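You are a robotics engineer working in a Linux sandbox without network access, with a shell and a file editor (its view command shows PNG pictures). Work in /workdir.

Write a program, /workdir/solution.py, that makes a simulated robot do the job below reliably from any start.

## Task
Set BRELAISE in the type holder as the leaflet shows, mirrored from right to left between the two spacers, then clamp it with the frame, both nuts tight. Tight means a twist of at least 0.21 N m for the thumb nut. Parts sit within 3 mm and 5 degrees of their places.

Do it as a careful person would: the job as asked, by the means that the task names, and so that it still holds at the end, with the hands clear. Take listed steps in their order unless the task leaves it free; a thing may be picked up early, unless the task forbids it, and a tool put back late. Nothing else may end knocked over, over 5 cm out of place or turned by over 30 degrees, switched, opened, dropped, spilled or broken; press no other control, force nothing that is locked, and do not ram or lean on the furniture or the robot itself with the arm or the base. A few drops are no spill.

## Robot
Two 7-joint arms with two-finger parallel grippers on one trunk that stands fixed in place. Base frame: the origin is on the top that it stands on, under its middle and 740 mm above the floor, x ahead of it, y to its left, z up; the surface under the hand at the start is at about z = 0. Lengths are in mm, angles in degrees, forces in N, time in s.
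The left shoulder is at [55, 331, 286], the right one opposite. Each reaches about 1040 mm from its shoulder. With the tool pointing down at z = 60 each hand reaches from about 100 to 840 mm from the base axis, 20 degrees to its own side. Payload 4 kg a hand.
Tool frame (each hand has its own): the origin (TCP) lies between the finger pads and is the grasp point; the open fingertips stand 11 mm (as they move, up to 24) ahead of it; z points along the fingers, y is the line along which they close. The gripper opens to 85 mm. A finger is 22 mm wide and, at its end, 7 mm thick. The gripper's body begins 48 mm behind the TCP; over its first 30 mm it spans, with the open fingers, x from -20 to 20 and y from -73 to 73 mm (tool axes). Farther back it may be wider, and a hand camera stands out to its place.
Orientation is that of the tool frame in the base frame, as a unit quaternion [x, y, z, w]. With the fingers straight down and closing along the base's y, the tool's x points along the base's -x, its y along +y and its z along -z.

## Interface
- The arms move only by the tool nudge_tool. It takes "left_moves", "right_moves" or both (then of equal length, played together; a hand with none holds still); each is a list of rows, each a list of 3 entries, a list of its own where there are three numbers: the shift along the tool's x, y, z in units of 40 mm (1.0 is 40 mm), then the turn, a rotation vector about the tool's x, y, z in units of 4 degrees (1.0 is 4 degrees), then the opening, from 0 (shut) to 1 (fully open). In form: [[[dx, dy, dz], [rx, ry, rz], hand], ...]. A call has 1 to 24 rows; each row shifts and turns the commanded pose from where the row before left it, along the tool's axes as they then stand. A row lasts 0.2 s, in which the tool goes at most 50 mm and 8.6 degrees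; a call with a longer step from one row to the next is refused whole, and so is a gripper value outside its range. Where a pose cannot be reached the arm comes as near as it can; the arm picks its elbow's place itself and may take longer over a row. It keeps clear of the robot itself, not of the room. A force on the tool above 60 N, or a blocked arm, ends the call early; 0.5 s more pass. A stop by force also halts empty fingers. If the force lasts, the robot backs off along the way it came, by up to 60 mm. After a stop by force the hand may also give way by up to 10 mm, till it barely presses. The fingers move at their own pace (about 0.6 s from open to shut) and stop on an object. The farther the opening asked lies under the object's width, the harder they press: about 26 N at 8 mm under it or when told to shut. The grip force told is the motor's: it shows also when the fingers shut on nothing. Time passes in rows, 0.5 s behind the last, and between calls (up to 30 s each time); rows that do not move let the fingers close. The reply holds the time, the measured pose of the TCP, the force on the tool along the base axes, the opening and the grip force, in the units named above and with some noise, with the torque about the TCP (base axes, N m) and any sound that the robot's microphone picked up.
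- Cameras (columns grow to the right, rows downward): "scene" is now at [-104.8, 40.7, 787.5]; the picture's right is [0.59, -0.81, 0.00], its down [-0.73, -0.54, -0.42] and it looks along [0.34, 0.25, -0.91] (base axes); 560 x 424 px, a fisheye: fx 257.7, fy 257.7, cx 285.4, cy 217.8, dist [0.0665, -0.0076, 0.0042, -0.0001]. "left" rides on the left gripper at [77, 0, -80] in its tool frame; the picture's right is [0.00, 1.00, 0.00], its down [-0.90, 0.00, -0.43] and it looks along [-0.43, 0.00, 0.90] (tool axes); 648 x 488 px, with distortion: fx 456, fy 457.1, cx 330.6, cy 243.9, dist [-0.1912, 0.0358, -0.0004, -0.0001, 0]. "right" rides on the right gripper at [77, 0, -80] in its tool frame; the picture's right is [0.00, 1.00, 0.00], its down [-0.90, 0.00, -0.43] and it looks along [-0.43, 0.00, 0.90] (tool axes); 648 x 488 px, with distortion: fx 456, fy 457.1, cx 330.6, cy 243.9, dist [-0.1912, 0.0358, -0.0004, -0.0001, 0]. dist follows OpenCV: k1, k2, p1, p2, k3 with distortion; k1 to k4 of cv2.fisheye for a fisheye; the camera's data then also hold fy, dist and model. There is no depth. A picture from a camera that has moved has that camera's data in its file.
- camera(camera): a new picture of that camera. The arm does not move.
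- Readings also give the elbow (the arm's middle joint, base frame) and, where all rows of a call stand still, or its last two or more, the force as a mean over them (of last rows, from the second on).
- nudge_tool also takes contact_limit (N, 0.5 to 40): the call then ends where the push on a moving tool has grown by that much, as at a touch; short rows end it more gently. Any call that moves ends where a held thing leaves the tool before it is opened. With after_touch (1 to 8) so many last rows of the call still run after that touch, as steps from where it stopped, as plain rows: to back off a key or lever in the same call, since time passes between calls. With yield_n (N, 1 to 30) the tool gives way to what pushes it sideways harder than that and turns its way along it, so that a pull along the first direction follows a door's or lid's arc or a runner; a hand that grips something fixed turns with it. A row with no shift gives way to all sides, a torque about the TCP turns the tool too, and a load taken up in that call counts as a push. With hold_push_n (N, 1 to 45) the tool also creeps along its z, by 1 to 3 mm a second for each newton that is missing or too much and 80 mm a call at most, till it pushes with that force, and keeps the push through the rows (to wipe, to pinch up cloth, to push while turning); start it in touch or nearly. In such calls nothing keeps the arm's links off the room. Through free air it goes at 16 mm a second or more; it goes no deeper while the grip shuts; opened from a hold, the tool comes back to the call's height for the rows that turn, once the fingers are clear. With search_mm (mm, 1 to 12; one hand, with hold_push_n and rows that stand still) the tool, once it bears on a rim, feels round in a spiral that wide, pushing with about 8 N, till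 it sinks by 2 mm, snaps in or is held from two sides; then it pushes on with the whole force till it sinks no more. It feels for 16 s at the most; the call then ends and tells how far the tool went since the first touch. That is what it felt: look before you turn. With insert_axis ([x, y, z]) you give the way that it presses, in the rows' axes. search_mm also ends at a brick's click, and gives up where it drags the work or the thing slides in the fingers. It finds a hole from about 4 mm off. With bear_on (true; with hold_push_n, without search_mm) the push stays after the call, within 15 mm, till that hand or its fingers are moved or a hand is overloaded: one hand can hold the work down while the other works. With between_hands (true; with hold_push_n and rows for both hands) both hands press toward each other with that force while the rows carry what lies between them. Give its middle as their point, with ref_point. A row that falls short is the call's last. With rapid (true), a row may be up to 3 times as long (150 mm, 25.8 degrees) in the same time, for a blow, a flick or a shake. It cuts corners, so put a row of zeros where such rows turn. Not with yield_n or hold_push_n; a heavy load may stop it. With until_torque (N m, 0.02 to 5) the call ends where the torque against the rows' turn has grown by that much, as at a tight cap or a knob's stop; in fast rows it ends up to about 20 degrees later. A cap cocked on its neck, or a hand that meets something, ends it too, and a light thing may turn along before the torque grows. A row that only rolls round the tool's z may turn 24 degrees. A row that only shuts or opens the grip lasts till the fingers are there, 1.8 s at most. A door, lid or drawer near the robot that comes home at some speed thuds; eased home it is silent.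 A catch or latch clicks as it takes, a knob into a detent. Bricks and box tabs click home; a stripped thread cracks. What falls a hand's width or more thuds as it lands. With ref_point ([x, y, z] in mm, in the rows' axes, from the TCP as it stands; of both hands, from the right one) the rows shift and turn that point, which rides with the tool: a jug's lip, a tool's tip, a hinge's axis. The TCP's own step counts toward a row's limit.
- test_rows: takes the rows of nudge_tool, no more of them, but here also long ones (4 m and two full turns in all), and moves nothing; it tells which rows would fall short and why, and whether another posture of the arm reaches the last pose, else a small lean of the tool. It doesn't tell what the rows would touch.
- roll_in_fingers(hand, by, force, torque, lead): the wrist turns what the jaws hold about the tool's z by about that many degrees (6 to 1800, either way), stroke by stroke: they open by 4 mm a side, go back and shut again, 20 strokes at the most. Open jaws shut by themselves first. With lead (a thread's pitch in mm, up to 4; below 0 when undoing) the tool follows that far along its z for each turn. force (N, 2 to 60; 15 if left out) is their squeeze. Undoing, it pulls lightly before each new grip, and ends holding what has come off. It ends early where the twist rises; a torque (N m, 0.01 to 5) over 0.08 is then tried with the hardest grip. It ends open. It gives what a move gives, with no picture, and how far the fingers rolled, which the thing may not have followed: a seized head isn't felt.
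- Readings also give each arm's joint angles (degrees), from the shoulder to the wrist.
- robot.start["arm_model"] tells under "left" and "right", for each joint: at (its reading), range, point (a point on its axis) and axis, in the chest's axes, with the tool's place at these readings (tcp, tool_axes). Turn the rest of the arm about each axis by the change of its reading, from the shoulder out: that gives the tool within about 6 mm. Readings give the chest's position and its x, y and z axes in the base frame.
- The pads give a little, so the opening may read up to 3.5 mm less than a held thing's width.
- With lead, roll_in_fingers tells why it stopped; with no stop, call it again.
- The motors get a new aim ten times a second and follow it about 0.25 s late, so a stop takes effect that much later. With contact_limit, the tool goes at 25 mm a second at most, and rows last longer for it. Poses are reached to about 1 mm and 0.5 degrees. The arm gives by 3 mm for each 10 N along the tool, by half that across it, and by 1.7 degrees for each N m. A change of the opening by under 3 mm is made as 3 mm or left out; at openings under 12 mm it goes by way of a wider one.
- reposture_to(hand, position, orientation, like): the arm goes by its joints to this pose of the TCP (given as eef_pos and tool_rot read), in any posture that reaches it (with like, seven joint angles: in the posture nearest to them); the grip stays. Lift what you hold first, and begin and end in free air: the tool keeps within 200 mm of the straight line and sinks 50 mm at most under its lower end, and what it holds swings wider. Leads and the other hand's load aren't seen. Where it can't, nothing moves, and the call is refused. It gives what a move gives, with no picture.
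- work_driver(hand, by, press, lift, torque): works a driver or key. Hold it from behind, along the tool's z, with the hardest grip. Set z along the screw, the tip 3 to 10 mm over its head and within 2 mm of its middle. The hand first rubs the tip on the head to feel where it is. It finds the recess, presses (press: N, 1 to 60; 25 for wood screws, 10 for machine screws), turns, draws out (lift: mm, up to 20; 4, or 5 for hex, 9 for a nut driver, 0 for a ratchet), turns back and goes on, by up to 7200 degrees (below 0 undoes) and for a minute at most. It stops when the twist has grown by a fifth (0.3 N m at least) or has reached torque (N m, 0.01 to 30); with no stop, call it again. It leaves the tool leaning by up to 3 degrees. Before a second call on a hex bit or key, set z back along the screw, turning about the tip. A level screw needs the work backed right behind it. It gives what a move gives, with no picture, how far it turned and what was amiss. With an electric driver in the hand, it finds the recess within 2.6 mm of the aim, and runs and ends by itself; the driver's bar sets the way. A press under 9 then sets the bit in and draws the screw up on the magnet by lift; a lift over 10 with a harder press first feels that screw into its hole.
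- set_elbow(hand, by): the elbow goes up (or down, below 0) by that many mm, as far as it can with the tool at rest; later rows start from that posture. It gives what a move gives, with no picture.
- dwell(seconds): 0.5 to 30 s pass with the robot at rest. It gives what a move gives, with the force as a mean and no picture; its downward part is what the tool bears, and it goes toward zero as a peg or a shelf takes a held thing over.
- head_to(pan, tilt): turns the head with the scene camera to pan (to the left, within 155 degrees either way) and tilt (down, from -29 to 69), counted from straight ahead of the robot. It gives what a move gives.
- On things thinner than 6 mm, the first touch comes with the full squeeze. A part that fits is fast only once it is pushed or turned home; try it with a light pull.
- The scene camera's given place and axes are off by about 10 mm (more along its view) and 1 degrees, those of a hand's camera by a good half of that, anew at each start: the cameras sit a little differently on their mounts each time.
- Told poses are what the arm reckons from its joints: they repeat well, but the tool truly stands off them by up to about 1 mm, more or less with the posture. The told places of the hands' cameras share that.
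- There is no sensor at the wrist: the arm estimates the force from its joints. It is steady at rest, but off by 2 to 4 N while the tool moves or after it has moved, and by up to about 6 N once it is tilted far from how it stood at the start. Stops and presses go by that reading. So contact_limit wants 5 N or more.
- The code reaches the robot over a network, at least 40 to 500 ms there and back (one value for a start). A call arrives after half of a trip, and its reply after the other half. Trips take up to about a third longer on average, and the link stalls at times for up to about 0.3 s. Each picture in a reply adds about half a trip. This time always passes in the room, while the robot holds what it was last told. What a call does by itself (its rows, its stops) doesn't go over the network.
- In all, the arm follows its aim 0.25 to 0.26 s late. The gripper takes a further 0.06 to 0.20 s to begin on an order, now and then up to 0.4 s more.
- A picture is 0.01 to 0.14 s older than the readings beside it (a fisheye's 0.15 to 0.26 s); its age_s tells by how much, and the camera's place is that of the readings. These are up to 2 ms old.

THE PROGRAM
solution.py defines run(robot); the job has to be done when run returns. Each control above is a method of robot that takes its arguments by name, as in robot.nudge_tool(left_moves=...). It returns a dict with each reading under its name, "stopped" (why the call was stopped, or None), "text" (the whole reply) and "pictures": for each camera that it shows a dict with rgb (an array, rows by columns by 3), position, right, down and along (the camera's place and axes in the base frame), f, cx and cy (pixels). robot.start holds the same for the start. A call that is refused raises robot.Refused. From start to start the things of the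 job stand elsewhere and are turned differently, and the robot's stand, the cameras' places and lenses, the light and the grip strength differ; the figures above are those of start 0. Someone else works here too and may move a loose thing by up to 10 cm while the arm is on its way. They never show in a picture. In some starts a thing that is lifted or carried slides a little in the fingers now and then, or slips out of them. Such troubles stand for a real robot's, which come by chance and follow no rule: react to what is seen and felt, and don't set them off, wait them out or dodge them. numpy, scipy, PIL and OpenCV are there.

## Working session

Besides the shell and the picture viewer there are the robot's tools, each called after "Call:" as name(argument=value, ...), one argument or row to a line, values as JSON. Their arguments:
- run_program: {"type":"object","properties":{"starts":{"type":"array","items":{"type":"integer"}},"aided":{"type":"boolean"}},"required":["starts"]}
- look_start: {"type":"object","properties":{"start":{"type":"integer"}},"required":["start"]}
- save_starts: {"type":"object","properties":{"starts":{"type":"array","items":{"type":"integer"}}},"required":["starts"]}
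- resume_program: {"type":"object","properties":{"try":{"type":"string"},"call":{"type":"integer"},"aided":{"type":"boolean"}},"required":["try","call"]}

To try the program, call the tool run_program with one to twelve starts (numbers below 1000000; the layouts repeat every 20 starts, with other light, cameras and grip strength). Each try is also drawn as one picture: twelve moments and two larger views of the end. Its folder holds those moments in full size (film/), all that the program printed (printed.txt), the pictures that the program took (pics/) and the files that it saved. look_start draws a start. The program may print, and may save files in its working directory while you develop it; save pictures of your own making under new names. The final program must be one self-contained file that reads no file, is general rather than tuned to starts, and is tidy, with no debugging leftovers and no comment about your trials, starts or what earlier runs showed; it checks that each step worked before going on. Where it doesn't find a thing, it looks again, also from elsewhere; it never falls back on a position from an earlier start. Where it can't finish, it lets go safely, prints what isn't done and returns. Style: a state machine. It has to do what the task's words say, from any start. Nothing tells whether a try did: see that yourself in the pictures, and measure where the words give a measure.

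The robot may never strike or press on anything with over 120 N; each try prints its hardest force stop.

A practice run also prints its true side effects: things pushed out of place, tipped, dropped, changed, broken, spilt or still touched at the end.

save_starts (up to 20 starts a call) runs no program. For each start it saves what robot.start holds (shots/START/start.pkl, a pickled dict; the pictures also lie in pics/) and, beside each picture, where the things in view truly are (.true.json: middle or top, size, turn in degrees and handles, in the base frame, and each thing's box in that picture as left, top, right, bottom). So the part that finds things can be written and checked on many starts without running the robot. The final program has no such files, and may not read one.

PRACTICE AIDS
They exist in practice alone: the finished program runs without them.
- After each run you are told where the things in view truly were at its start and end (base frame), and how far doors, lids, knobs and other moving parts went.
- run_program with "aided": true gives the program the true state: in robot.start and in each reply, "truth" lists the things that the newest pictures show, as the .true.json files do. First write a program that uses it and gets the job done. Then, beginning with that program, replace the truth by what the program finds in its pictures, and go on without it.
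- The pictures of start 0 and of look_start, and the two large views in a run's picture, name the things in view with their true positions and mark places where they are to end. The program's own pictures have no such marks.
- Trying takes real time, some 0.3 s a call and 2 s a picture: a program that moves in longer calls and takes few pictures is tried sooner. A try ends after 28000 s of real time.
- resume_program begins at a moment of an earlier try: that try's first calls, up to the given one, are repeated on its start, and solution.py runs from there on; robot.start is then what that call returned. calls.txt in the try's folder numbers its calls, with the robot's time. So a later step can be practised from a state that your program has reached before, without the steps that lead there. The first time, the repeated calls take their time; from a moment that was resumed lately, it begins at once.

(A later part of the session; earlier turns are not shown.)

```bash
cd /workdir/dev; cat p8_hands.py; cat p7_plan.py
```

```text
# ---------------------------------------------------------------------------------------------
# Skills of the working hand
# ---------------------------------------------------------------------------------------------

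SAFE_HEIGHT = 52.0      # above every part that may lie about unseen
UNSEEN_PARTS = Thing(Shape("unseen", [slab(3000, 3000, 0, 34)], None), np.eye(4))
TIGHT_TORQUE = 0.21     # the least that counts as tight
NUT_TORQUE, NUT_LEAD = 0.4, 1.0
UNSEEN_ROOM = Boxes([slab(400, 1600, 0, 280, x=560)])


class Hands:
    """One arm works while the other is parked beside the table."""

    def __init__(self, robot):
        self.link = Link(robot)
        self.arms = left, right = [Arm(self.link, name) for name in ("left", "right")]
        left.other, right.other = right, left
        self.arm = left
        self.bench = None
        self.held = None    # the part in the fingers, with its pose in the tool frame
        self.looks = []     # where the camera stood when it looked for something

    def hold(self, part):
        """Take note of what the fingers hold; it needs room to tip in them."""
        self.held = part
        self.arm.load = part and np.vstack([load_spheres(part.shape, turn(Y, tip) @ part.pose) for tip in (-12, 0, 12)])

    def holds(self):
        return self.held is not None and self.arm.width() > 6

    def aloft(self, arm, tool):
        """A pose, raised until hand and load clear what may lie on the table."""
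        spheres = hand_spheres(round(max(arm.opening, arm.width()), 1))
        spheres = spheres if arm.load is None else np.vstack([spheres, arm.load])
        lowest = (apply(tool, spheres[:, :3])[:, 2] - spheres[:, 3]).min()
        return shift(z=max(SAFE_HEIGHT - lowest, 0)) @ tool

    def rise(self, arm):
        """Go straight up into the clear, as far as the arm can."""
        tool = self.aloft(arm, arm.aim)
        why = arm.line(tool, step=14) if tool[2, 3] > arm.aim[2, 3] + 1 else None
        arm.expect(why != "out of reach" and why)

    def go(self, tool, arm=None):
        """Rise, travel and come down to a pose."""
        arm = arm or self.arm
        distance, angle = gap(arm.aim, tool)
        if distance > 20 or angle > 12:
            self.rise(arm)
            arm.travel(self.aloft(arm, tool), self.bench.boxes(extra=[UNSEEN_PARTS]))
        arm.move(tool)

    def park(self, arm):
        if arm.parked:
            return
        if self.bench:
            self.go(arm.parking, arm)
        else:
            arm.move(shift(z=max(350 - arm.aim[2, 3], 0)) @ arm.aim)
            arm.travel(arm.parking, UNSEEN_ROOM)
        arm.parked = True

    def engage(self, arm):
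        self.park(arm.other)
        self.arm, arm.parked = arm, False
        if not arm.camera.calibrated:
            self.calibrate()
        return arm

    def calibrate(self):
        """Find the place of the hand's camera from its fingers, seen against bare table."""
        arm, boxes = self.arm, self.bench.boxes(extra=[UNSEEN_PARTS])
        for x, y, _ in self.bench.spots(70, [arm.shoulder + [400, 0, 0], self.bench.holder.middle()])[:8]:
            tools = shift(x, y, 105) @ turn(Z, range(0, 360, 30)) @ DOWN @ shift(55)
            angles, fits = arm.inverse(tools)
            for k in np.argsort(strain(angles) + np.abs(angles - arm.angles()).max(1)):
                if fits[k] and arm.room(angles[k], boxes, FULL_OPENING) > 0:
                    self.go(tools[k])
                    shots = []
                    for opening in (FULL_OPENING, 38):
                        arm.grip(opening, 4)
                        shots.append((self.link.picture(arm.name), arm.width()))
                    if arm.camera.calibrate(shots):
                        return
                    break
        raise Trouble(f"the {arm.name} camera doesn't show its fingers plainly")

    def survey(self, pan, tilt):
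        """The head's view of the table."""
        self.link.call("head_to", pan=pan, tilt=tilt)
        self.link.call("dwell", seconds=0.5)
        picture = self.link.picture("scene")
        view = View(picture, told_pose(picture))
        view.hide_capsules(self.arm.body() + self.arm.capsules() + self.arm.other.capsules())
        return view

    def observe(self):
        """Take a picture with the working hand, and bring what is known up to date."""
        arm = self.arm
        view = arm.camera.view(self.link.picture(arm.name), arm.pose(), arm.width())
        view.hide_capsules(arm.body() + arm.other.capsules())
        if self.held:
            self.hold(see_held(view, self.held) or self.held)
            for box in Thing(self.held.shape, view.tool @ self.held.pose).boxes(0.5):
                view.hide(corners_of([box]))
        self.bench.update(view)
        return view

    def look_at(self, point, distance=320, slant=0):
        """Observe a point from a side not tried lately. Returns the view, or None if no camera gets one."""
        leans = [np.eye(4)] + [turn(Z, side) @ turn(Y, tilt) @ turn(Z, -side)
                               for tilt in (18, 36) for side in range(0, 360, 45)]
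        turns = np.vstack([lean @ turn(Z, range(0, 360, 20)) @ DOWN for lean in leans])
        options = []
        for arm in self.arms:
            cameras = turns @ arm.camera.mount
            sights = cameras[:, :3, :3] @ [0, -0.12, 1]
            eyes = point - distance * sights
            tools = turns.copy()
            tools[:, :3, 3] = eyes - cameras[:, :3, 3]
            angles, fits = arm.inverse(tools)
            slants = np.degrees(np.arccos(np.clip(-sights[:, 2], -1, 1)))
            cost = 0.5 * np.abs(angles - arm.angles()).max(1) + tilt_of(tools) + 0.05 * (slants - slant) ** 2
            cost += strain(angles) + 60 * (arm is not self.arm) + 3 * np.maximum(np.abs(angles[:, 0]) - 105, 0)
            for age, eye in enumerate(self.looks[:-9:-1]):
                cost += np.maximum(0.4 * distance + 3 * slant - norm(eyes - eye, axis=1), 0) * (1.5 if age < 2 else 0.3)
            options += [(cost[k], arm, tools[k], angles[k], eyes[k]) for k in np.flatnonzero(fits & (slants < 46))]
        boxes = self.bench.boxes(extra=[UNSEEN_PARTS])
        for _, arm, tool, angles, eye in sorted(options, key=first_of):
            sight = np.linspace(eye, point, 30)
            open_sight = min((to_segment(sight, a, b) - radius).min() for a, b, radius in arm.body()) > 15
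            if open_sight and arm.room(angles, boxes, FULL_OPENING) > 5:
                self.engage(arm)
                arm.opening = FULL_OPENING
                self.go(tool)
                self.looks.append(eye)
                return self.observe()
        return None

    def look_round(self, point, distance):
        """Views of a point from three sides, brought into line with one another by the holder where it shows."""
        views = [(self.look_at(point, distance, 32), self.bench.holder.pose) for _ in range(3)]
        views = [(view, holder) for view, holder in views if view]
        if len(views) < 2:
            raise Trouble("no camera gets a look there")
        for view, holder in views if apart(shift(*point), self.bench.holder.pose) < 60 else ():
            view.camera = self.bench.holder.pose @ inv(holder) @ view.camera
        return [view for view, _ in views]

    def tool_for(self, where):
        """The tool's pose that puts the held part at a pose on the holder."""
        return self.bench.holder.pose @ where @ inv(self.held.pose)

    def miss(self, where):
        """How the held part stands off a pose on the holder, along and about the holder's axes."""
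        return untwist(inv(self.bench.holder.pose @ where) @ self.arm.pose() @ self.held.pose)

    def align(self, where, tolerance):
        """Bring the held part to a pose on the holder, by pictures and the arm's readings."""
        for _ in range(3):
            self.arm.move(self.tool_for(where), step=10)
            before = self.tool_for(where)
            self.watch()
            if max(gap(before, self.tool_for(where))) < 1.5:
                break
        self.steer(where, tolerance)

    def watch(self):
        """Observe while mounting a part; the holder has to show."""
        self.observe()
        if self.bench.holder.doubt:
            raise Trouble("the type holder isn't where it was")
        if not self.holds():
            raise Trouble(f"the {name_of(self.held.shape)} has slipped out of the fingers")

    def steer(self, where, tolerance):
        """Make up for what the arm falls short of a pose on the holder."""
        goal = self.bench.holder.pose @ where
        for _ in range(4):
            miss = self.miss(where)
            if (np.abs(miss) < tolerance).all():
                return
            self.arm.move(goal @ twist(-0.7 * miss) @ inv(goal) @ self.arm.aim)

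    def shift_by(self, x=0.0, y=0.0, z=0.0):
        """Shift gently along the holder's axes; the arm gives way to what it meets."""
        total = self.bench.holder.pose[:3, :3] @ [x, y, z]
        self.arm.expect(self.arm.line(shift(*total) @ self.arm.aim, 2.5))

    def lower(self, depth, wiggle):
        """Go straight down, or down a helix of this radius to feel for a close fit."""
        count, start = int(np.ceil(depth / (0.35 if wiggle else 2.5))), self.arm.aim
        helix = [shift(wiggle * np.cos(k), wiggle * np.sin(k), -depth * k / count) @ start for k in range(1, count)]
        self.arm.expect(self.arm.follow(helix + [shift(z=-depth) @ start]))

    def roll(self, degrees):
        """Turn a nut clockwise with the fingers. Returns whether the twist rose to the tightening torque."""
        arm = self.arm
        reply = self.link.call("roll_in_fingers", hand=arm.name, by=degrees, force=15, torque=NUT_TORQUE, lead=NUT_LEAD)
        arm.aim, arm.opening = arm.pose(), arm.width()
        why = reply["stopped"] or ""
        slipped = re.search(r"at about ([\d.]+) N m", why)
        return "torque asked" in why or bool(slipped) and float(slipped[1]) > 1.5 * TIGHT_TORQUE

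    def release(self, spare):
        """Open the fingers a little and draw back along them."""
        arm = self.arm
        arm.grip(arm.width() + spare, 3)
        self.hold(None)
        why = arm.line(arm.aim @ shift(z=-HOVER), step=14)
        arm.expect(why != "out of reach" and why)

    def retreat(self):
        """Leave an awkward posture for an easy one, high above the table."""
        arm = self.arm
        outward = (arm.aim[:3, 3] - arm.shoulder) * [1, 1, 0]
        spot = arm.shoulder * [1, 1, 0] + outward / norm(outward) * np.clip(norm(outward), 380, 560)
        arm.line(shift(z=max(130 - arm.aim[2, 3], 0)) @ arm.aim, step=14)
        ready = flat(*spot[:2], 330, np.degrees(np.arctan2(outward[1], outward[0])) + 180) @ DOWN
        arm.reposture(arm.inverse(ready)[0])
# ---------------------------------------------------------------------------------------------
# Planning: how to take a part, and where to put it
# ---------------------------------------------------------------------------------------------

HOVER = 55.0            # the hand looks from this far back before it takes a part
CARRY_HEIGHT = 56.0     # of a carried part's underside
STEEPEST_TILT = 63
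STEEPEST_ROLL = 0.62    # the slope of the line along which the fingers close
ROLL_SWEEP = 150        # the hand turns a nut in strokes of about this many degrees
PAD_OUTLINE = np.array([(side * (5.95 + 5.05 * np.sin(a)), 0, 5.05 * np.cos(a) - 5.05)
                        for side in (-1, 1) for a in np.linspace(0, np.pi / 2, 6)]
                       + [(side * 11, 0, -back) for side in (-1, 1) for back in range(7, 37)])


@dataclass(frozen=True, eq=False)
class Grasp:
    tool: np.ndarray    # the tool's pose on the part
    width: float
    cost: float


@dataclass
class Move:
    arm: Arm
    part: Thing
    grasp: Grasp
    opening: float
    mounts: bool        # the part goes straight to its place on the holder
    cost: float

    def tool(self):
        return self.part.pose @ self.grasp.tool


def tip_grasp(tip, width, cost):
    """A grasp from the pose of the point between the fingertips."""
    return Grasp(tip @ shift(z=-fingertip(width)), width, cost)


def tilt_of(tools):
    return np.degrees(np.arccos(np.clip(-tools[..., 2, 2], -1, 1)))


@lru_cache(None)
def mounting_grasps(shape):
    """Grasps with which a part can be put in its place on the holder."""
    if shape is NUT:
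        return [tip_grasp(flat(0, 0, 6.5, 0) @ DOWN, 2 * NUT_RADIUS, 0)]
    grasps = []
    for side, tilt in product((0, 180), (0, -8, 8, -16, 16, -24, 24, -32, 32)):
        lean = turn(Z, side) @ turn(Y, tilt) @ DOWN
        pad = apply(lean, PAD_OUTLINE)
        if shape is FRAME:
            for offset, depth in product((20, 32, 44), (4, 1, -1.3)):
                tip = turn(Z, side) @ shift(-offset, 0, -depth - pad[:, 2].min()) @ turn(Y, tilt) @ DOWN
                grasps.append(tip_grasp(tip, 50, 0.4 * offset + 3 * (4 - depth)))
        elif abs(tilt) < 25:
            rise = SHOULDER + 2.2 - pad[:, 2].min()
            flush = shape.width / 2 - 1.2 - pad[pad[:, 2] + rise < FACE + 2, 0].max()
            grasps.append(tip_grasp(shift(flush, 0, rise) @ lean, HEAD, 2 * abs(tilt)))
    return grasps


@lru_cache(None)
def relay_grasps(shape):
    """Grasps with which a part can be lifted, however it lies."""
    if shape is NUT:
        return [tip_grasp(flat(0, 0, 10, spin) @ turn(Y, tilt) @ DOWN @ shift(offset, 0, depth), 2 * NUT_RADIUS,
                          24 - 4 * depth + abs(offset))
                for spin, tilt, offset, depth in product(range(0, 360, 15), range(-180, 180, 10), (0, -5, 5), (6, 4, 2))]
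    if shape is FRAME:
        holds = [(0, 50, 0), (25 - FRAME_BAR / 2, FRAME_BAR, 25), (FRAME_BAR / 2 - 25, FRAME_BAR, 25)]
        return [tip_grasp(turn(Z, side) @ shift(x, y, 3) @ turn(Y, tilt) @ DOWN @ shift(z=depth), width,
                          extra + 0.01 * x ** 2 + 12 - 4 * depth)
                for (y, width, extra), side, x, tilt, depth
                in product(holds, (0, 180), range(-60, 61, 15), range(-40, 41, 10), (1.8, 0, -1.2))]
    grasps = []
    cells = np.array(list(product(np.arange(-15.5, 16), [0], np.arange(-15.5, 16))))
    for across in (np.eye(4), turn(Z, 90), turn(X, 90)):
        axes = shift(*shape.middle) @ across
        low, high = np.full(len(cells), np.inf), np.full(len(cells), -np.inf)
        for box in shape.boxes:
            corners = apply(inv(axes), corners_of([box]))
            inside = ((cells > corners.min(0)) & (cells < corners.max(0)))[:, ::2].all(1)
            low[inside] = np.minimum(low[inside], corners[:, 1].min())
            high[inside] = np.maximum(high[inside], corners[:, 1].max())
        face, low, high = cells[high > low], low[high > low], high[high > low]
        for angle, offset, depth in product(range(0, 360, 9), (0, -3.5, 3.5, -7, 7), np.arange(-11, 10, 2)):
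            tip = turn(Y, angle) @ shift(offset, 0, depth)
            x, _, z = apply(inv(tip), face).T
            outside = np.hypot(np.maximum(np.abs(x) - 5.95, 0), np.maximum(z + 5.05, 0)) - 5.05
            if not (outside < 0).any():
                continue
            least, most = low[outside < 2.5].min(), high[outside < 2.5].max()
            area = min(((outside < 0) & (low == least)).sum(), ((outside < 0) & (high == most)).sum())
            if area >= 25:
                tip = axes @ shift(y=(least + most) / 2) @ tip
                grasps += [tip_grasp(tip @ turn(Z, side), most - least, 2200 / area + abs(offset)) for side in (0, 180)]
    return grasps


def alike_poses(shape):
    """The turns under which a part looks the same, as far as they give different grasps."""
    return turn(Z, np.arange(0, 360, max(shape.period, 15)))


def rests_for(part):
    """The rests in which to set a part down, the most useful first."""
    if part.upright() or part.shape is FRAME:
        return [np.eye(4)]
    if part.shape is NUT:
        return NUT_RESTS
    lying = sorted([*turn(X, [END_LEAN, -END_LEAN, 180]), *turn(Y, [90, -90])],
                   key=lambda rest: norm(rest[2, :3] - part.pose[2, :3]))
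    return [np.eye(4)] + (lying[1:] if lying[0][2, 2] < -0.9 else []) + lying[:1]


def workable(tools, boxes=None):
    """Whether the hand can work at these poses, with its body, camera and wrist clear of the table and the boxes."""
    spheres = np.vstack([hand_spheres(50.0), [(0, 0, -back, 44, 8) for back in (170, 220)]])
    spheres = spheres[spheres[:, 3] > 9.5]
    points = apply(tools, spheres[:, :3])
    free = points[..., 2]
    if boxes:
        free = np.minimum(free, boxes.distance(points.reshape(-1, 3), 60).reshape(free.shape))
    return ((free - spheres[:, 3] - spheres[:, 4]).min(-1) > 1) & (tilt_of(tools) <= STEEPEST_TILT)


def pad_heights(where, grasps):
    """The tool poses of grasps on a part at this pose, and the heights of their pads' lowest points."""
    tools, widths = where @ [grasp.tool for grasp in grasps], np.array([grasp.width for grasp in grasps])
    return tools, apply(tools, PAD_OUTLINE[:12])[..., 2].min(-1) + fingertip(widths) * tools[..., 2, 2]


def landings(shape, rest, grasps, most_drop):
    """For each grasp a cost, and the part's pose above the origin from which it sinks into this rest.

    A part that is let go leaning a little rights itself, which spares the hand some of its tilt.
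    """
    leans = [(rest, 0)]
    if shape is NUT:
        leans = [(turn(Y, lean) @ rest @ turn(Z, spin), 1.1 * lean)
                 for lean in ((0, 12, 24) if rest[2, 2] > 0.99 else (0,)) for spin in range(0, 360, 15)]
    elif rest[2, 2] > 0.99 and shape is not FRAME:
        leans += [(turn(X, 10 * k), 10 * abs(k)) for k in (-3, -2, -1, 1, 2, 3)]
        leans += [(turn(Y, 7 * k), 8 * abs(k)) for k in (-2, -1, 1, 2)]
    poses = np.array([shape.lying(lean) for lean, _ in leans])
    tools, heights = pad_heights(poses[:, None], grasps)
    drops = np.maximum(1.1 - heights, 0)
    cost = tilt_of(tools) * (0.6 + 0.008 * tilt_of(tools)) + 6 * drops + [[extra] for _, extra in leans]
    cost[~workable(tools) | (np.abs(tools[..., 2, 1]) > 0.2) | (drops > most_drop)] = np.inf
    poses = poses[cost.argmin(0)]
    poses[:, 2, 3] += drops[cost.argmin(0), range(len(grasps))]
    return cost.min(0), poses


def takings(part, rest):
    """(cost, grasp) for the grasps that fit a part as it lies and can set it down in this rest, the best first."""
    grasps = relay_grasps(part.shape)
    tools, heights = pad_heights(part.pose, grasps)
    usable = np.flatnonzero(workable(tools) & (heights > 1.1) & (np.abs(tools[:, 2, 1]) < STEEPEST_ROLL))
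    if not len(usable):
        return []
    cost = landings(part.shape, rest, [grasps[k] for k in usable], 3.5)[0]
    cost += 6 * np.maximum(3 - heights[usable], 0) + 0.008 * tilt_of(tools[usable]) ** 2
    return sorted(((c + grasps[k].cost, grasps[k]) for c, k in zip(cost, usable) if c < np.inf), key=first_of)


@lru_cache(None)
def finger_points(opening):
    """Some points of the fingers and their knuckles, for a first test of a grasp."""
    return np.array([(x, side * (opening / 2 + out), fingertip(opening) - back)
                     for side in (-1, 1) for out, back, wide in ((1, 1, 6), (5, 1, 6), (1, 5, 10), (6, 12, 10), (8, 44, 19))
                     for x in (-wide, 0, wide)])


def load_spheres(shape, in_hand, margin=3.0):
    points = np.vstack([shape.corners, shape.edges[::3, :3]])
    return np.c_[apply(in_hand, points), np.tile([0.0, margin], (len(points), 1))]


def raised(tool, part):
    """The tool, lifted so that a part that it holds at this pose is at the height for carrying."""
    return shift(z=max(CARRY_HEIGHT - part.corners()[:, 2].min(), 22)) @ tool


def strain(angles):
    """A cost for postures near the ends of the joints' ranges."""
    near = np.maximum(np.abs(angles) - (JOINT_LIMITS - [20, 15, 20, 8, 30, 12, 25]), 0).sum(-1)
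    return near + np.maximum(STRAIGHTEST_ELBOW + 12 - angles[..., 3], 0) + np.maximum(25 - np.abs(angles[..., 5]), 0)


class Planner:
    """Chooses arm, grasp and place from what the bench knows."""

    def __init__(self, bench, arms):
        self.bench, self.arms = bench, arms
        self.failed = []    # (arm, tool pose) of tries that went wrong
        self.daring = 0     # grows while no grasp is found

    @staticmethod
    def strokes(tools):
        """At the part, backed off along the fingers, and lifted."""
        return np.stack([tools, tools @ shift(z=-HOVER), shift(z=HOVER) @ tools], -3)

    def obstacles(self, part):
        """What the fingers have to keep clear of when they take a part; they may graze it as a last resort."""
        return Boxes([box for thing in self.bench.things([part])
                      for box in thing.boxes(thing.doubt / 2 ** self.daring - 0.4 * min(self.daring, 4))])

    def effort(self, arm, tools):
        """A cost for working at these poses; infinite where the arm can't."""
        fits, angles = arm.reaches(self.strokes(tools))
        cost = 0.6 * tilt_of(tools) + strain(angles)
        for other, tool in self.failed:
            if other is arm:
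                near = norm(tools[..., :3, 3] - tool[:3, 3], axis=-1) < 15
                cost = cost + 40 * (near & (norm(tools[..., :3, :3] - tool[:3, :3], axis=(-1, -2)) < 0.4))
        level = np.abs(tools[..., 2, 1]) < STEEPEST_ROLL
        return np.where(fits & level & (tilt_of(tools) <= STEEPEST_TILT), cost, np.inf)

    def clearance(self, arm, tool, width, opening, boxes):
        """The least room of the open hand on its way to a pose, and of the closed hand there."""
        stroke = np.array([tool @ shift(z=-back) for back in (0, 5, 12, 22, 36, HOVER)] + [shift(z=HOVER) @ tool])
        angles = arm.inverse(stroke, arm.inverse(tool)[0])[0]
        room = arm.room(angles[:1], boxes, width - 2)
        return min(room, arm.room(angles, boxes, opening)) if room > 0 else room

    def opening_for(self, arm, tool, width, boxes, narrow):
        for spare in (6, 4) if narrow else (13, 9):
            if self.clearance(arm, tool, width, width + spare, boxes) > (0.05 if narrow else 0.7):
                return width + spare
        return None

    def mounting_effort(self, arm, grasp, place):
        """A cost for mounting a part held like this; infinite if it can't be done."""
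        boxes = self.bench.boxes(but=[self.bench.holder], extra=[Thing(HOLDER, self.bench.holder.pose)])
        if place.shape is NUT:
            return self.rolling(arm, place.pose, grasp, boxes)[0]
        tool = place.pose @ grasp.tool
        cost = self.effort(arm, tool)
        if np.isfinite(cost) and self.clearance(arm, shift(-0.5 * place.pose[0, 0], -0.5 * place.pose[1, 0]) @ tool,
                                                grasp.width + 1, grasp.width + 8, boxes) > 0:
            return cost
        return np.inf

    def rolling(self, arm, stud, grasp, boxes):
        """The cost of turning a nut with this arm, and the hand's best pose at the start of a stroke."""
        tools = stud @ turn(Z, range(0, 360, 15)) @ grasp.tool
        cost = self.effort(arm, tools)
        angles = arm.inverse(tools)[0]
        free = np.array([np.isfinite(c) and arm.room(a, boxes, grasp.width + 9) > 0 for c, a in zip(cost, angles)])
        swept = np.all([np.roll(free, k) for k in range(ROLL_SWEEP // 15 + 1)], 0)
        cost = np.where(swept, cost + 0.2 * np.abs(angles[:, 6] + ROLL_SWEEP / 2), np.inf)
        return cost.min(), tools[cost.argmin()]

    def roller(self, seat, busy):
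        """The arm that best turns a nut on its stud, and its pose at the start of a stroke."""
        boxes = Boxes([box for thing in self.bench.things() for box in thing.boxes()
                       if thing.shape is not NUT])
        options = [(*self.rolling(arm, seat, mounting_grasps(NUT)[0], boxes), arm) for arm in self.arms]
        cost, tool, arm = min(options, key=lambda option: option[0] + 60 * (option[2] is not busy))
        if not np.isfinite(cost):
            raise Trouble("no hand can turn the nut")
        return arm, tool

    def mountings(self, place):
        """(cost, arm, grasp) for each way in which the part can be mounted."""
        ways = [(self.mounting_effort(arm, grasp, place) + grasp.cost, arm, grasp)
                for arm in self.arms for grasp in mounting_grasps(place.shape)]
        return [way for way in ways if np.isfinite(way[0])]

    def direct(self, part, ways, busy):
        """Options (cost, arm, grasp, pose of the part) that take it straight to its place, the best first."""
        options, poses = [], part.pose @ alike_poses(part.shape)
        for cost, arm, grasp in ways if part.upright() else ():
            efforts = self.effort(arm, poses @ grasp.tool) + cost + 30 * (arm is not busy)
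            options += [(effort, arm, grasp, where) for effort, where in zip(efforts, poses) if np.isfinite(effort)]
        return sorted(options, key=first_of)

    def best_move(self, parts, place, busy):
        """The next move toward filling a place with one of these parts; with no place, toward clearing them away.

        Where they are hemmed in, a neighbour that the job needs anyway is moved first.
        """
        ways = self.mountings(place) if place else []
        if place and not ways:
            raise Trouble(f"no hand can bring the {name_of(place.shape)} to its place")
        moves = [self.move(part, ways if place and part.shape is place.shape else [], busy) for part in parts]
        if not any(moves):
            moves = [self.move(other, [], busy) for other in self.bench.beside(parts[0]) if other.shape in STEPS]
        return min(filter(None, moves), key=lambda move: move.cost, default=None)

    def move(self, part, ways, busy):
        """The next move for a part: to its place if one grasp will do, else to a clear spot."""
        boxes = self.obstacles(part)
        direct = self.direct(part, ways, busy)
        for narrow in (False, True):
            for cost, arm, grasp, where in direct:
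                opening = self.opening_for(arm, where @ grasp.tool, grasp.width, boxes, narrow)
                if opening:
                    return Move(arm, Thing(part.shape, where), grasp, opening, True, cost + 200 * narrow)
            for rest in rests_for(part):
                for cost, arm, grasp in self.relays(part, rest, boxes, busy):
                    opening = self.opening_for(arm, part.pose @ grasp.tool, grasp.width, boxes, narrow)
                    if opening and self.stage(arm, part, grasp, ways, [rest]):
                        return Move(arm, part, grasp, opening, False, cost + 100 + 200 * narrow)
        return None

    def relays(self, part, rest, boxes, busy):
        """Options (cost, arm, grasp) that take a part and can set it down in this rest, the best first."""
        ways = [(cost, grasp) for cost, grasp in takings(part, rest)
                if boxes.distance(apply(part.pose @ grasp.tool, finger_points(grasp.width + 4)), 5).min() > 0]
        options = []
        for arm in self.arms if ways else ():
            tools = part.pose @ [grasp.tool for _, grasp in ways]
            efforts = np.where(workable(tools, boxes), self.effort(arm, tools), np.inf) + 30 * (arm is not busy)
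            options += sorted(((effort + cost, arm, grasp) for effort, (cost, grasp) in zip(efforts, ways)
                               if effort < np.inf), key=first_of)[:200]
        return sorted(options, key=first_of)

    def onward(self, shape, poses, ways, boxes):
        """For each of these poses of one rest on the bare table, a cost for taking the part on from there."""
        part, costs = Thing(shape, poses[0]), [np.full(len(poses), 250.0)]
        if part.upright():
            for cost, arm, grasp in sorted(ways, key=first_of)[:6]:
                costs.append(cost + self.effort(arm, poses[:, None] @ alike_poses(shape) @ grasp.tool).min(1))
        else:
            for cost, grasp in next(filter(None, (takings(part, rest) for rest in rests_for(part))), [])[:8]:
                efforts = np.min([self.effort(arm, poses @ grasp.tool) for arm in self.arms], 0)
                costs.append(np.where(workable(poses @ grasp.tool, boxes), cost / 4 + efforts, np.inf))
        return np.min(costs, 0)

    def stage(self, arm, part, grasp, ways, rests):
        """For a part held with this grasp: where to let it go, and the part as it will then lie. Else None."""
        shape, boxes = part.shape, self.bench.boxes(but=[part])
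        spots = self.bench.spots(75, [part.middle(), self.bench.holder.middle()], [part])[:14]
        here = arm.inverse(part.pose @ grasp.tool)[0]
        for rest in rests if spots else ():
            (awkward,), (landing,) = landings(shape, rest, [grasp], 9 if shape is FRAME else 5)
            if awkward == np.inf:
                continue
            places = np.array([flat(x, y, 0, yaw) for x, y, _ in spots for yaw in range(0, 360, 15)])
            tools, settled = places @ landing @ grasp.tool, places @ shape.lying(rest)
            cost = self.effort(arm, tools) + 0.08 * np.abs(arm.inverse(tools)[0] - here).sum(1)
            cost += 1.5 * np.repeat(np.arange(len(spots)), 24) + self.onward(shape, settled, ways, boxes)
            for k in np.argsort(cost)[:np.isfinite(cost).sum()]:
                body = apply(settled[k], load_spheres(shape, np.eye(4))[:, :3])
                if (boxes.distance(body).min() > 15 and all(self.bench.on_table(point, 30) for point in body[:32])
                        and self.clearance(arm, tools[k], grasp.width, grasp.width + 12, boxes) > 0):
                    return places[k] @ landing, Thing(shape, settled[k])
        return None
```

```bash
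cd /workdir/dev; cat tr.sh lg.sh sm.sh; ls ../runs | tail -14; head -c 3000 ../runs/022_start67/printed.txt
```

```text
#!/bin/bash
# tr.sh TAG -> troubles of each try
cd /workdir/runs; for r in $1_start*; do echo -n "$r $(grep -c '#[0-9]' $r/log.txt) calls $(tail -1 $r/log.txt | awk '{print $1}')s: "; awk '/== /{st=$3; n=$6; sp=$5} /!!/{ $1=""; sub(/!! (Trouble )?/,""); sub(/stopped in row [0-9]+ \([a-z]+ hand\): /,""); sub(/stopped \([a-z]+ hand\): /,""); sub(/the (left|right) hand was stopped: /,"stop:"); sub(/has slipped out of the fingers/,"slip"); sub(/stop:the held thing left the tool.*/,"SLIP"); printf "%s%s/%s:%s; ", substr(st,1,5), n, sp, substr($0,2,34)}' $r/log.txt | sed -E 's/[A-Z_]+@[0-9]+\/[0-9]+:INJECT drop; [A-Z_]+(@[0-9]+\/[0-9]+):stop:injected drop/INJ\1/g; s/letter //g; s/ is in its way//g' | cut -c1-${2:-520}; echo; grep -h "Not done" $r/printed.txt | head -1; done
#!/bin/bash
# lg.sh RUN FROM TO  -> compact log between call numbers
awk -v a=$2 -v b=$3 '{ if (match($0,/#[0-9]+/)) n=substr($0,RSTART+1,RLENGTH-1)+0; if (n>=a && n<=b) print }' /workdir/runs/$1/log.txt | sed -E 's/^ *[0-9]+ //; s/ J \[[^]]*\]//; s/  +/ /g' | grep -v '^#[0-9]* camera' | cut -c1-${4:-190}
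#!/bin/bash
# sm.sh RUN  -> one line a step
grep -E "==|!!|move |mounted|identify|Traceback" /workdir/runs/$1/log.txt | sed -E 's/^ *[0-9]+ //; s/  +/ /g' | awk '/== (CHOOSE|APPROACH|GRASP)/{next} /^==/{printf "%s%s ", substr($2,1,9), $5; next} /move/{printf "\n[%s %s %s %s %s] ", substr($2,1,1),$3,$4 $5 "," $6,($0~/mounts True/?"M":"relay"),"t" $(NF-4) "c" $NF; next} /mounted/{printf "{%s} ", substr($0,10,44); next} {printf "%s ", $0}' | sed 's/Trouble //g' | cut -c1-${2:-330}; echo
021_start55
021_start57
022_start60
022_start61
022_start62
022_start63
022_start67
022_start68
022_start70
022_start72
022_start73
022_start76
022_start78
022_start79
STUDY: no clear way for the left hand
STUDY: no clear way for the left hand
STUDY: no clear way for the left hand
STUDY: no clear way for the left hand
STUDY: no clear way for the left hand
STUDY: no clear way for the left hand
STUDY: no clear way for the left hand
STUDY: no clear way for the left hand
STUDY: no clear way for the left hand
STUDY: no clear way for the left hand
STUDY: no clear way for the left hand
STUDY: no clear way for the left hand
STUDY: no clear way for the left hand
Not done: the spacer isn't mounted
Not done: the letter B isn't mounted
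Not done: the letter R isn't mounted
Not done: the letter E isn't mounted
Not done: the letter L isn't mounted
Not done: the letter A isn't mounted
Not done: the letter I isn't mounted
Not done: the letter S isn't mounted
Not done: the letter E isn't mounted
Not done: the spacer isn't mounted
Not done: the frame isn't mounted
Not done: the nut isn't mounted
Not done: the nut isn't mounted
```

```bash
cd /workdir/dev; cat p2_arm.py; ./lg.sh 022_start67 0 45 170
```

```text
# ---------------------------------------------------------------------------------------------
# The arms: shape, reach and motion
# ---------------------------------------------------------------------------------------------

FULL_OPENING = 85.0
JOINT_LIMITS = np.array([160, 120, 175, 141.5, 150, 112, 158])
STRAIGHTEST_ELBOW = 24
BODY_MARGIN = 12.5
STRAY = 130.0   # how far a load may freely swing off the straight line
MAST = [((0, 0, 0), (0, 0, 12), 45), ((-25, 0, 85), (35, 0, 85), 28), ((0, 0, 100), (-160, 0, 750), 28)]


class Trouble(Exception):
    """A step did not work out as planned."""


def fingertip(opening):
    """How far the fingertips stand ahead of the TCP; the fingers swing on a four-bar linkage."""
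    return np.sqrt(57.15 ** 2 - (opening / 2 - 6) ** 2) - 32.45


@lru_cache(256)
def hand_spheres(opening):
    """The hand as spheres (x, y, z, radius, margin) in the tool frame."""
    tip, half = fingertip(opening), opening / 2
    finger = [(x, half + 3.2, tip - back, 3.3, 0) for x in (-7.7, -2.6, 2.6, 7.7) for back in (8, 14, 22, 33)]
    finger += [(x, half + 3.2, tip - 3.3, 3.3, 0) for x in (-6.4, 0, 6.4)]
    finger += [(x, half + y, tip - back, 1, 0) for x in (-10, 10) for y in (1, 5.5) for back in (4.5, 9, 15)]
    finger += [(x, half + 8.5, tip - back, 5.5, 0) for x in (-2.5, 2.5) for back in (11, 19, 28)]
    finger += [(x, half + 7, tip - 44, 9, 1) for x in (-11, 11)]
    finger += [(x, half + 23, tip - 48, 10, 1) for x in (-5, 5)]
    finger += [(0, 50 + 0.15 * opening, back, 13, 1) for back in (-48, -68, -88)] + [(0, 20, -62, 22, 1)]
    finger = np.array(finger)
    body = [(0, 0, -105, 40, 0), (0, 0, -140, 41, 0), (-36, -13, -87, 18, 0), (-36, 13, -87, 18, 0), (81, 0, -89, 22, 4)]
    body += [(54, y, -148, 19, 1) for y in (-30, 0, 30)]
    return np.vstack([finger, finger * [1, -1, 1, 1, 1], body])


class Arm:
    """One arm. Plans keep the elbow straight above the line from shoulder to wrist."""

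    def __init__(self, link, name):
        self.link, self.name = link, name
        start = link.reading
        model = start["arm_model"][name]
        point = np.array(model["point"] + [model["tcp"]]) + start["chest position"]
        axis = np.array(model["axis"])
        self.shoulder = np.array([*point[0, :2], point[1, 2]])
        links = [(point[end] - point[end - 2]) @ axis[end - 1] for end in (3, 5, 7)]
        self.upper, self.fore, self.hand = np.abs(links)
        self.sign = np.ones(7)
        self.sign[::2] = np.sign([axis[0, 2], *links])
        self.side = np.sign(self.shoulder[1])
        self.aim = self.pose()
        self.opening = FULL_OPENING
        self.camera = HandCamera(start["pictures"][name], self.aim)
        self.load = None
        self.parking = shift(*self.shoulder[:2]) @ turn(Z, 80 * self.side) @ flat(380, 0, 300, 180) @ DOWN
        self.parked = False
        self.other = None

    def read(self, what):
        return np.array(self.link.reading[f"{self.name}_{what}"], float)

    def pose(self):
        return pose(Rotation.from_quat(self.read("tool_rot")).as_matrix(), self.read("eef_pos"))

    def angles(self):
        return self.read("joint angles") * self.sign

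    def width(self):
        return float(self.read("gripper_width"))

    def forward(self, angles):
        """Elbow, wrist and tool pose at these joint angles."""
        a = np.moveaxis(angles, -1, 0)
        elbow = shift(*self.shoulder) @ turn(Z, a[0]) @ turn(Y, a[1]) @ shift(z=self.upper)
        wrist = elbow @ turn(Z, a[2]) @ turn(Y, a[3]) @ shift(z=self.fore)
        tool = wrist @ turn(Z, a[4]) @ turn(Y, a[5]) @ turn(Z, a[6] + 180) @ shift(z=self.hand)
        return elbow[..., :3, 3], wrist[..., :3, 3], tool

    def inverse(self, tools, like=None):
        """Joint angles for tool poses, and whether they lie well within the joints' ranges."""
        tools = np.asarray(tools)
        reach = tools[..., :3, 3] - self.hand * tools[..., :3, 2] - self.shoulder
        bend = np.arccos(np.clip(((reach ** 2).sum(-1) - self.upper ** 2 - self.fore ** 2)
                                 / (2 * self.upper * self.fore), -1, 1))
        lean = (np.arctan2(norm(reach[..., :2], axis=-1), reach[..., 2])
                - np.arctan2(self.fore * np.sin(bend), self.upper + self.fore * np.cos(bend)))
        a1, a2, a4 = np.degrees([np.arctan2(reach[..., 1], reach[..., 0]), lean, bend])
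        rest = turn(Y, -a2 - a4) @ turn(Z, -a1) @ tools @ turn(Z, 180)
        a5, a6, a7 = np.degrees([np.arctan2(rest[..., 1, 2], rest[..., 0, 2]),
                                 np.arccos(np.clip(rest[..., 2, 2], -1, 1)),
                                 np.arctan2(rest[..., 2, 1], -rest[..., 2, 0])])
        plain = np.stack([a1, a2, 0 * a1, a4, a5, a6, a7], -1)
        flipped = np.stack([a1, a2, 0 * a1, a4, wrap(a5 + 180), -a6, wrap(a7 + 180)], -1)
        if like is None:
            flip = np.abs(a5) > 90
        else:
            flip = np.abs(flipped - like).sum(-1) < np.abs(plain - like).sum(-1)
        angles = np.where(flip[..., None], flipped, plain)
        fits = (np.abs(angles) <= JOINT_LIMITS).all(-1) & (a4 > STRAIGHTEST_ELBOW)
        return angles, fits & (norm(reach[..., :2], axis=-1) > 110)

    def reaches(self, stroke):
        """Whether the arm can follow strokes (..., poses, 4, 4) in one posture; also the first angles."""
        angles, fits = self.inverse(stroke)
        smooth = np.ptp(angles, axis=-2).max(-1) < 50
        handy = (np.abs(angles[..., 4]) < 82) & (np.abs(angles[..., 5]) > 10)
        return (fits & handy).all(-1) & smooth, angles[..., 0, :]

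    def capsules(self, parked=False):
        """The arm as it now stands, or as it stands when parked, as capsules (from, to, radius)."""
        angles = self.inverse(self.parking)[0] if parked else self.angles()
        elbow, wrist, tool = self.forward(angles)
        housing = apply(shift(*self.shoulder) @ turn(Z, angles[0]), [(0, -15, 0), (0, 15, 0)])
        across = apply(tool, [(0, -45, -50), (0, 45, -50), (-20, 0, -110), (60, 0, -110), (0, 0, -60)])
        return [(*housing, 47), (self.shoulder, elbow, 50), (elbow, wrist, 48), (wrist, across[4], 46),
                (across[0], across[1], 32), (across[2], across[3], 50), (across[4], tool[:3, 3], 45)]

    @cached_property
    def parked_capsules(self):
        return self.capsules(parked=True)[:3]

    def body(self):
        columns = [(arm.shoulder * [1, 1, 0], arm.shoulder, 46) for arm in (self, self.other)]
        return columns + [(np.array(a, float), np.array(b, float), radius) for a, b, radius in MAST]

    def room(self, angles, boxes, opening, load=None, now=False):
        """The least room that arm, hand and load have; the other arm is taken as parked unless `now`."""
        elbow, wrist, tool = self.forward(np.atleast_2d(angles))
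        spheres = hand_spheres(round(opening, 1))
        count = len(spheres)
        if load is not None:
            spheres = np.vstack([spheres, load])
        hand = apply(tool, spheres[:, :3])
        links = [apply(tool, [(0, 0, -self.hand * k) for k in (0.6, 0.73, 0.86, 1)])]
        links += [(wrist + (elbow - wrist) * k)[:, None] for k in np.linspace(0.15, 1, 7)]
        points = np.concatenate([hand] + links, 1)
        radius = np.r_[spheres[:, 3], [44] * 3, [47] * 8]
        margin = np.r_[spheres[:, 4], [10] * 11]
        free = np.minimum(boxes.distance(points.reshape(-1, 3)).reshape(points.shape[:2]), points[..., 2])
        least = (free - radius - margin).min()
        for a, b, size in self.body() + (self.other.capsules() if now else self.other.parked_capsules):
            least = min(least, (to_segment(points, a, b) - radius).min() - size - BODY_MARGIN)
        own = to_segment(hand[:, :count], self.shoulder, elbow[:, None]) - radius[:count]
        return min(least, own.min() - 48 - BODY_MARGIN)

    def rows(self, poses):
        rows, last = [], self.aim
        for tool in poses:
            step = untwist(inv(last) @ tool)
            rows.append([(step[:3] / 40).tolist(), (step[3:] / 4).tolist(), self.opening / FULL_OPENING])
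            last = tool
        return rows

    def follow(self, poses, **options):
        """Go through these poses, one a row. Returns why the arm stopped early, or None."""
        for first in range(0, len(poses), 24):
            part = poses[first:first + 24]
            reply = self.link.call("nudge_tool", **{f"{self.name}_moves": self.rows(part)}, **options)
            why = reply["stopped"] or ("out of reach" if "out of reach" in reply["text"] else None)
            self.aim = self.pose() if why else part[-1]
            if why:
                return why
        return None

    def line(self, tool, step=25.0, rest=0, **options):
        """Go straight to a pose, at most `step` mm a row, and stand still for `rest` rows."""
        distance, angle = gap(self.aim, tool)
        count = max(1, int(np.ceil(max(distance / step, angle / 8))))
        return self.follow(between(self.aim, tool, count) + [tool] * rest, **options)

    def move(self, tool, step=25.0):
        """Go straight to a pose, where nothing should be in the way."""
        if max(gap(self.aim, tool)) > 0.05:
            self.expect(self.line(tool, step))
            self.expect(norm(self.lag()) > 4.5 and "something is in its way")

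    def lag(self):
        """How far the hand stands off its aim; it gives way to what it presses on."""
        return self.pose()[:3, 3] - self.aim[:3, 3]

    def expect(self, why):
        if why:
            raise Trouble(f"the {self.name} hand was stopped: {why}")

    def grip(self, opening, rest=1):
        self.opening = float(np.clip(opening, 0, FULL_OPENING))
        return self.follow([self.aim] * rest)

    def path(self, corners):
        """Joint angles along a way by the joints, eased at both ends, a row's worth apart."""
        legs = []
        for a, b in zip(corners, corners[1:]):
            fine = a + (b - a) * np.linspace(0, 1, 25)[:, None]
            tools = self.forward(fine)[2]
            distance, angle = np.max([gap(p, q) for p, q in zip(tools, tools[1:])], 0) * 24
            count = int(np.ceil(max(distance / (46 if self.load is None else 24), angle / 8, np.abs(b - a).max() / 10, 1)))
            speed = np.r_[0.5, np.ones(count), 0.4, 0.15]
            legs.append(a + (b - a) * (np.cumsum(speed) / speed.sum())[:, None])
        return legs

    def ways(self, here, goal):
        """Ways by the joints from one posture to another, each as its corners, the plain ones first."""
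        ends = self.forward(np.array([here, goal]))[2]
        share = np.linspace(0, 1, 5)[1:-1, None]
        ways = [[here, goal]]
        for rise in (35, 80, 150, 240):
            (up, over), fits = self.inverse(shift(z=rise) @ ends, np.array([here, goal]))
            if fits.all():
                ways += [[here, *by, goal] for by in ([(up + over) / 2], [up], [over], [up, over])]
            by = here + (goal - here) * share
            for _ in range(8):
                tools = self.forward(by)[2]
                tools[:, :3, 3] = ends[0, :3, 3] + share * (ends[1] - ends[0])[:3, 3] + [0, 0, rise]
                by[:, :4] = self.inverse(tools)[0][:, :4]
            ways += [[here, *by, goal]] * int(by[:, 3].min() > STRAIGHTEST_ELBOW)
        chance = np.random.default_rng(0)
        for spread in np.linspace(0.3, 1.5, 150):
            swerve = chance.normal([0, -10, 0, 0, 0, 0, 0], [25, 15, 0, 20, 20, 20, 50])
            ways.append([here, here + (goal - here) * chance.random(7) + spread * swerve, goal])
        return [way for way in ways if all((np.abs(by) < JOINT_LIMITS).all() for by in way[1:-1])]

    def route(self, goal, boxes):
        """Corners, in joint angles, of a clear way from here to the goal. A load keeps near the straight line."""
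        here = self.inverse(self.aim, self.angles())[0]
        opening = max(self.opening, self.width())
        slack = min(0.0, self.room(np.array([here, goal]), boxes, opening, self.load, now=True))

        def clear(a, b):
            span = max(np.abs(b - a)[:4].max() / 1.5, np.abs(b - a)[4:].max() / 4)
            return self.room(np.linspace(a, b, int(span) + 3), boxes, opening, self.load, now=True) >= slack - 0.5

        def straying(way):
            points = self.forward(np.vstack([np.linspace(a, b, 5) for a, b in zip(way, way[1:])]))[2][:, :3, 3]
            return max(to_segment(points, points[0], points[-1]).max(), STRAY)

        if clear(here, goal) and (self.load is None or straying([here, goal]) <= STRAY):
            return [here, goal]
        ways = self.ways(here, goal)
        for way in ways if self.load is None else sorted(ways, key=straying):
            if all(clear(a, b) for a, b in zip(way, way[1:])):
                return way
        raise Trouble(f"no clear way for the {self.name} hand")

    def reposture(self, angles):
        tool = self.forward(angles)[2]
        try:
            reply = self.link.call("reposture_to", hand=self.name, position=tool[:3, 3].tolist(),
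                                   orientation=Rotation.from_matrix(tool[:3, :3]).as_quat().tolist(),
                                   like=(angles * self.sign).tolist())
        except self.link.robot.Refused:
            return "out of reach"
        self.aim = self.pose() if reply["stopped"] else tool
        return reply["stopped"]

    def travel(self, tool, boxes):
        """Go to a pose on a clear way, and end in the planned posture."""
        goal, _ = self.inverse(tool)
        corners = self.route(goal, boxes)
        if np.abs(self.angles() - corners[0]).max() > 30:
            self.reposture(corners[0])
        why, legs = None, self.path(corners)
        way = np.vstack(legs)
        if np.abs(way[:, 5]).min() > 14 and np.abs(way[:, 6]).max() < 165:
            why = self.follow(list(self.forward(way)[2]) + [tool])
        else:
            for leg in legs:
                parts = int(np.ceil(np.abs(leg[-1] - leg[0])[:6].max() / 60)) or 1
                for part in np.array_split(leg, parts):
                    why = why or self.reposture(part[-1])
        if why in (None, "out of reach") and (why or np.abs(self.angles() - goal).max() > 22):
            why = self.reposture(goal) and why
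        self.expect(why)
        if norm(self.lag()) > 1.3:
            self.aim = self.pose()


class Link:
    """The calls to the robot, with the newest readings."""

    def __init__(self, robot):
        self.robot, self.reading = robot, robot.start

    def call(self, control, **arguments):
        reply = getattr(self.robot, control)(**arguments)
        if "clock" in reply:
            self.reading = reply
        return reply

    def picture(self, camera):
        return self.call("camera", camera=camera)["pictures"][camera]


== SURVEY step 0 @0
#1 t1 nudge l 4 [441.8, 128.4, 350.8] F [-1.3, -1.0, -1.8] w 85.2 
#2 t3 reposture l 0 [442.2, 127.6, 350.1] F [0.6, 0.4, 0.1] w 85.2 
#3 t9 nudge l 24 [333.3, 619.1, 315.6] F [0.2, -0.4, -0.2] w 85.2 
#4 t12 nudge l 13 [126.2, 704.5, 299.5] F [2.4, -2.0, -0.3] w 85.2 
#5 t16 reposture l 0 [125.8, 704.5, 300.2] F [-2.4, -0.9, -1.6] w 85.2 
#6 t17 nudge r 4 [464.9, -281.4, 350.2] F [0.7, 0.0, -1.4] w 85.2 
#7 t20 reposture r 0 [465.3, -280.8, 349.8] F [0.7, -0.3, -0.8] w 85.2 
#8 t26 reposture r 0 [372.0, -571.9, 324.3] F [0.5, 0.7, -0.1] w 85.2 
#9 t30 reposture r 0 [125.8, -704.0, 300.4] F [0.7, -0.2, -0.9] w 85.2 
#10 t32 head r 0 {'pan': 0, 'tilt': 62} [126.1, -704.0, 300.4] F [0.8, -0.3, -0.8] w 85.2 
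#11 t33 dwell r 0 {'seconds': 0.5} [126.1, -704.0, 300.4] F [0.7, -0.1, -1.0] w 85.2 
== CHOOSE step 0 @12
#13 t38 nudge l 21 [506.8, 227.5, 104.5] F [-1.5, 0.5, -1.0] w 85.2 
#14 t40 nudge l 4 [506.9, 227.7, 104.5] F [-1.4, 0.8, -1.1] w 85.2 
#16 t42 nudge l 4 [506.9, 227.7, 104.5] F [-1.4, 0.7, -1.2] w 37.5 
 calib True [ 5.94 0.28 5.59 -0.25 -0.07 0.11] [196. 208. 211.]
#18 t48 nudge l 24 [322.7, -80.0, 205.7] F [0.0, 1.3, 0.0] w 84.9 
#19 t49 nudge l 4 [302.2, -93.8, 214.1] F [-0.4, 0.5, -0.5] w 84.9 
#20 t53 reposture l 0 [302.1, -94.4, 214.6] F [-2.5, 1.1, -0.8] w 84.9 
 holder [ 234.89 -135.79] -93.66 d [14.61 8.2 -0.39] loose SR h2
== CHOOSE step 0 @21
== SEARCH step 0 @21
#22 t58 nudge l 9 [267.6, 124.1, 242.1] F [1.1, -2.0, 1.3] w 84.9 
 holder [ 234.89 -135.79] -93.66 d [ 0. 0. -0.] loose RATBEEPILS(s)?s? h2
== CHOOSE step 0 @23
== STUDY step 0 @23
#24 t64 nudge l 13 [202.4, 48.2, 129.0] F [0.6, -1.1, 1.2] w 84.9 
 holder [ 235.5 -134.54] -93.62 d [-1.29 0.53 0.04] loose PLEBRETs?AIS h3
#26 t73 nudge l 16 [289.2, 85.7, 108.3] F [-3.2, 1.6, 1.4] w 84.9 
 holder [ 235.5 -134.54] -93.62 d [0. 0. 0.] loose LPIRTs?EBEAS h3
#28 t81 nudge l 24 [236.3, 94.7, 130.4] F [1.4, -1.0, -1.1] w 84.9 
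#29 t84 reposture l 0 [236.5, 95.3, 130.5] F [0.2, 1.0, -1.9] w 84.9 
 holder [ 236.12 -133.09] -93.70 d [-1.48 0.53 -0.07] loose PRs?s?LITEBEAS h2
 identify 1 [218. 77. 4.] -> spacer14 [218 78 14] tilt 0 TRUE [('blank sp', [217.0, 78.0, 14.0], 0)] 7s
== CHOOSE step 0 @30
== STUDY step 0 @30
#31 t93 nudge l 24 [198.2, 107.3, 125.4] F [-3.3, 0.1, 1.2] w 84.9 
#32 t94 nudge l 3 [198.8, 105.3, 126.7] F [-2.5, -0.7, 0.3] w 84.9 
#33 t96 reposture l 0 [198.6, 105.8, 126.6] F [-0.6, -1.1, -0.4] w 84.9 
 holder [ 236.12 -133.09] -93.70 d [-0. 0. -0.] loose BEAILRTPEsS h3
#35 t103 nudge l 13 [288.3, 133.2, 104.7] F [-2.1, 1.5, 0.4] w 84.9 
 holder [ 236.12 -133.09] -93.70 d [-0. 0. -0.] loose RPLTIs(s)?BEAES h3
#37 t112 nudge l 24 [235.8, 142.1, 126.7] F [0.3, -1.2, 1.0] w 84.9 
#38 t114 reposture l 0 [235.8, 142.3, 126.9] F [-2.7, -0.1, -1.6] w 84.9 
 holder [ 236.12 -133.09] -93.70 d [-0. 0. -0.] loose LPRTsEs?I(s)?BEAS h2
 identify 1 [217. 124. 4.] -> spacer14 [217 123 14] tilt 0 TRUE [('blank sp', [216.0, 124.0, 14.0], 0)] 5s
== CHOOSE step 0 @39
== STUDY step 0 @39
!! Trouble no clear way for the left hand
== RECOVER step 0 @39
#40 t122 nudge l 3 [235.7, 142.4, 126.8] F [-2.8, 0.1, -1.5] w 84.9 
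#41 t124 nudge l 4 [235.7, 142.4, 126.8] F [-2.8, 0.0, -1.4] w 84.9 
 holder [ 236.12 -133.09] -93.70 d [-0. 0. -0.] loose LPRTsEsI(s)?BEAS h2
== CHOOSE step 0 @42
== STUDY step 0 @42
!! Trouble no clear way for the left hand
== RECOVER step 0 @42
#43 t130 nudge l 3 [235.7, 142.4, 126.8] F [-2.7, -0.1, -1.6] w 84.9 
#44 t131 nudge l 4 [235.7, 142.4, 126.8] F [-2.9, 0.1, -1.6] w 84.9 
 holder [ 236.12 -133.09] -93.70 d [-0. 0. -0.] loose LPRTsEsI(s)?BEAS h2
== CHOOSE step 0 @45
== STUDY step 0 @45
!! Trouble no clear way for the left hand
== RECOVER step 0 @45
```

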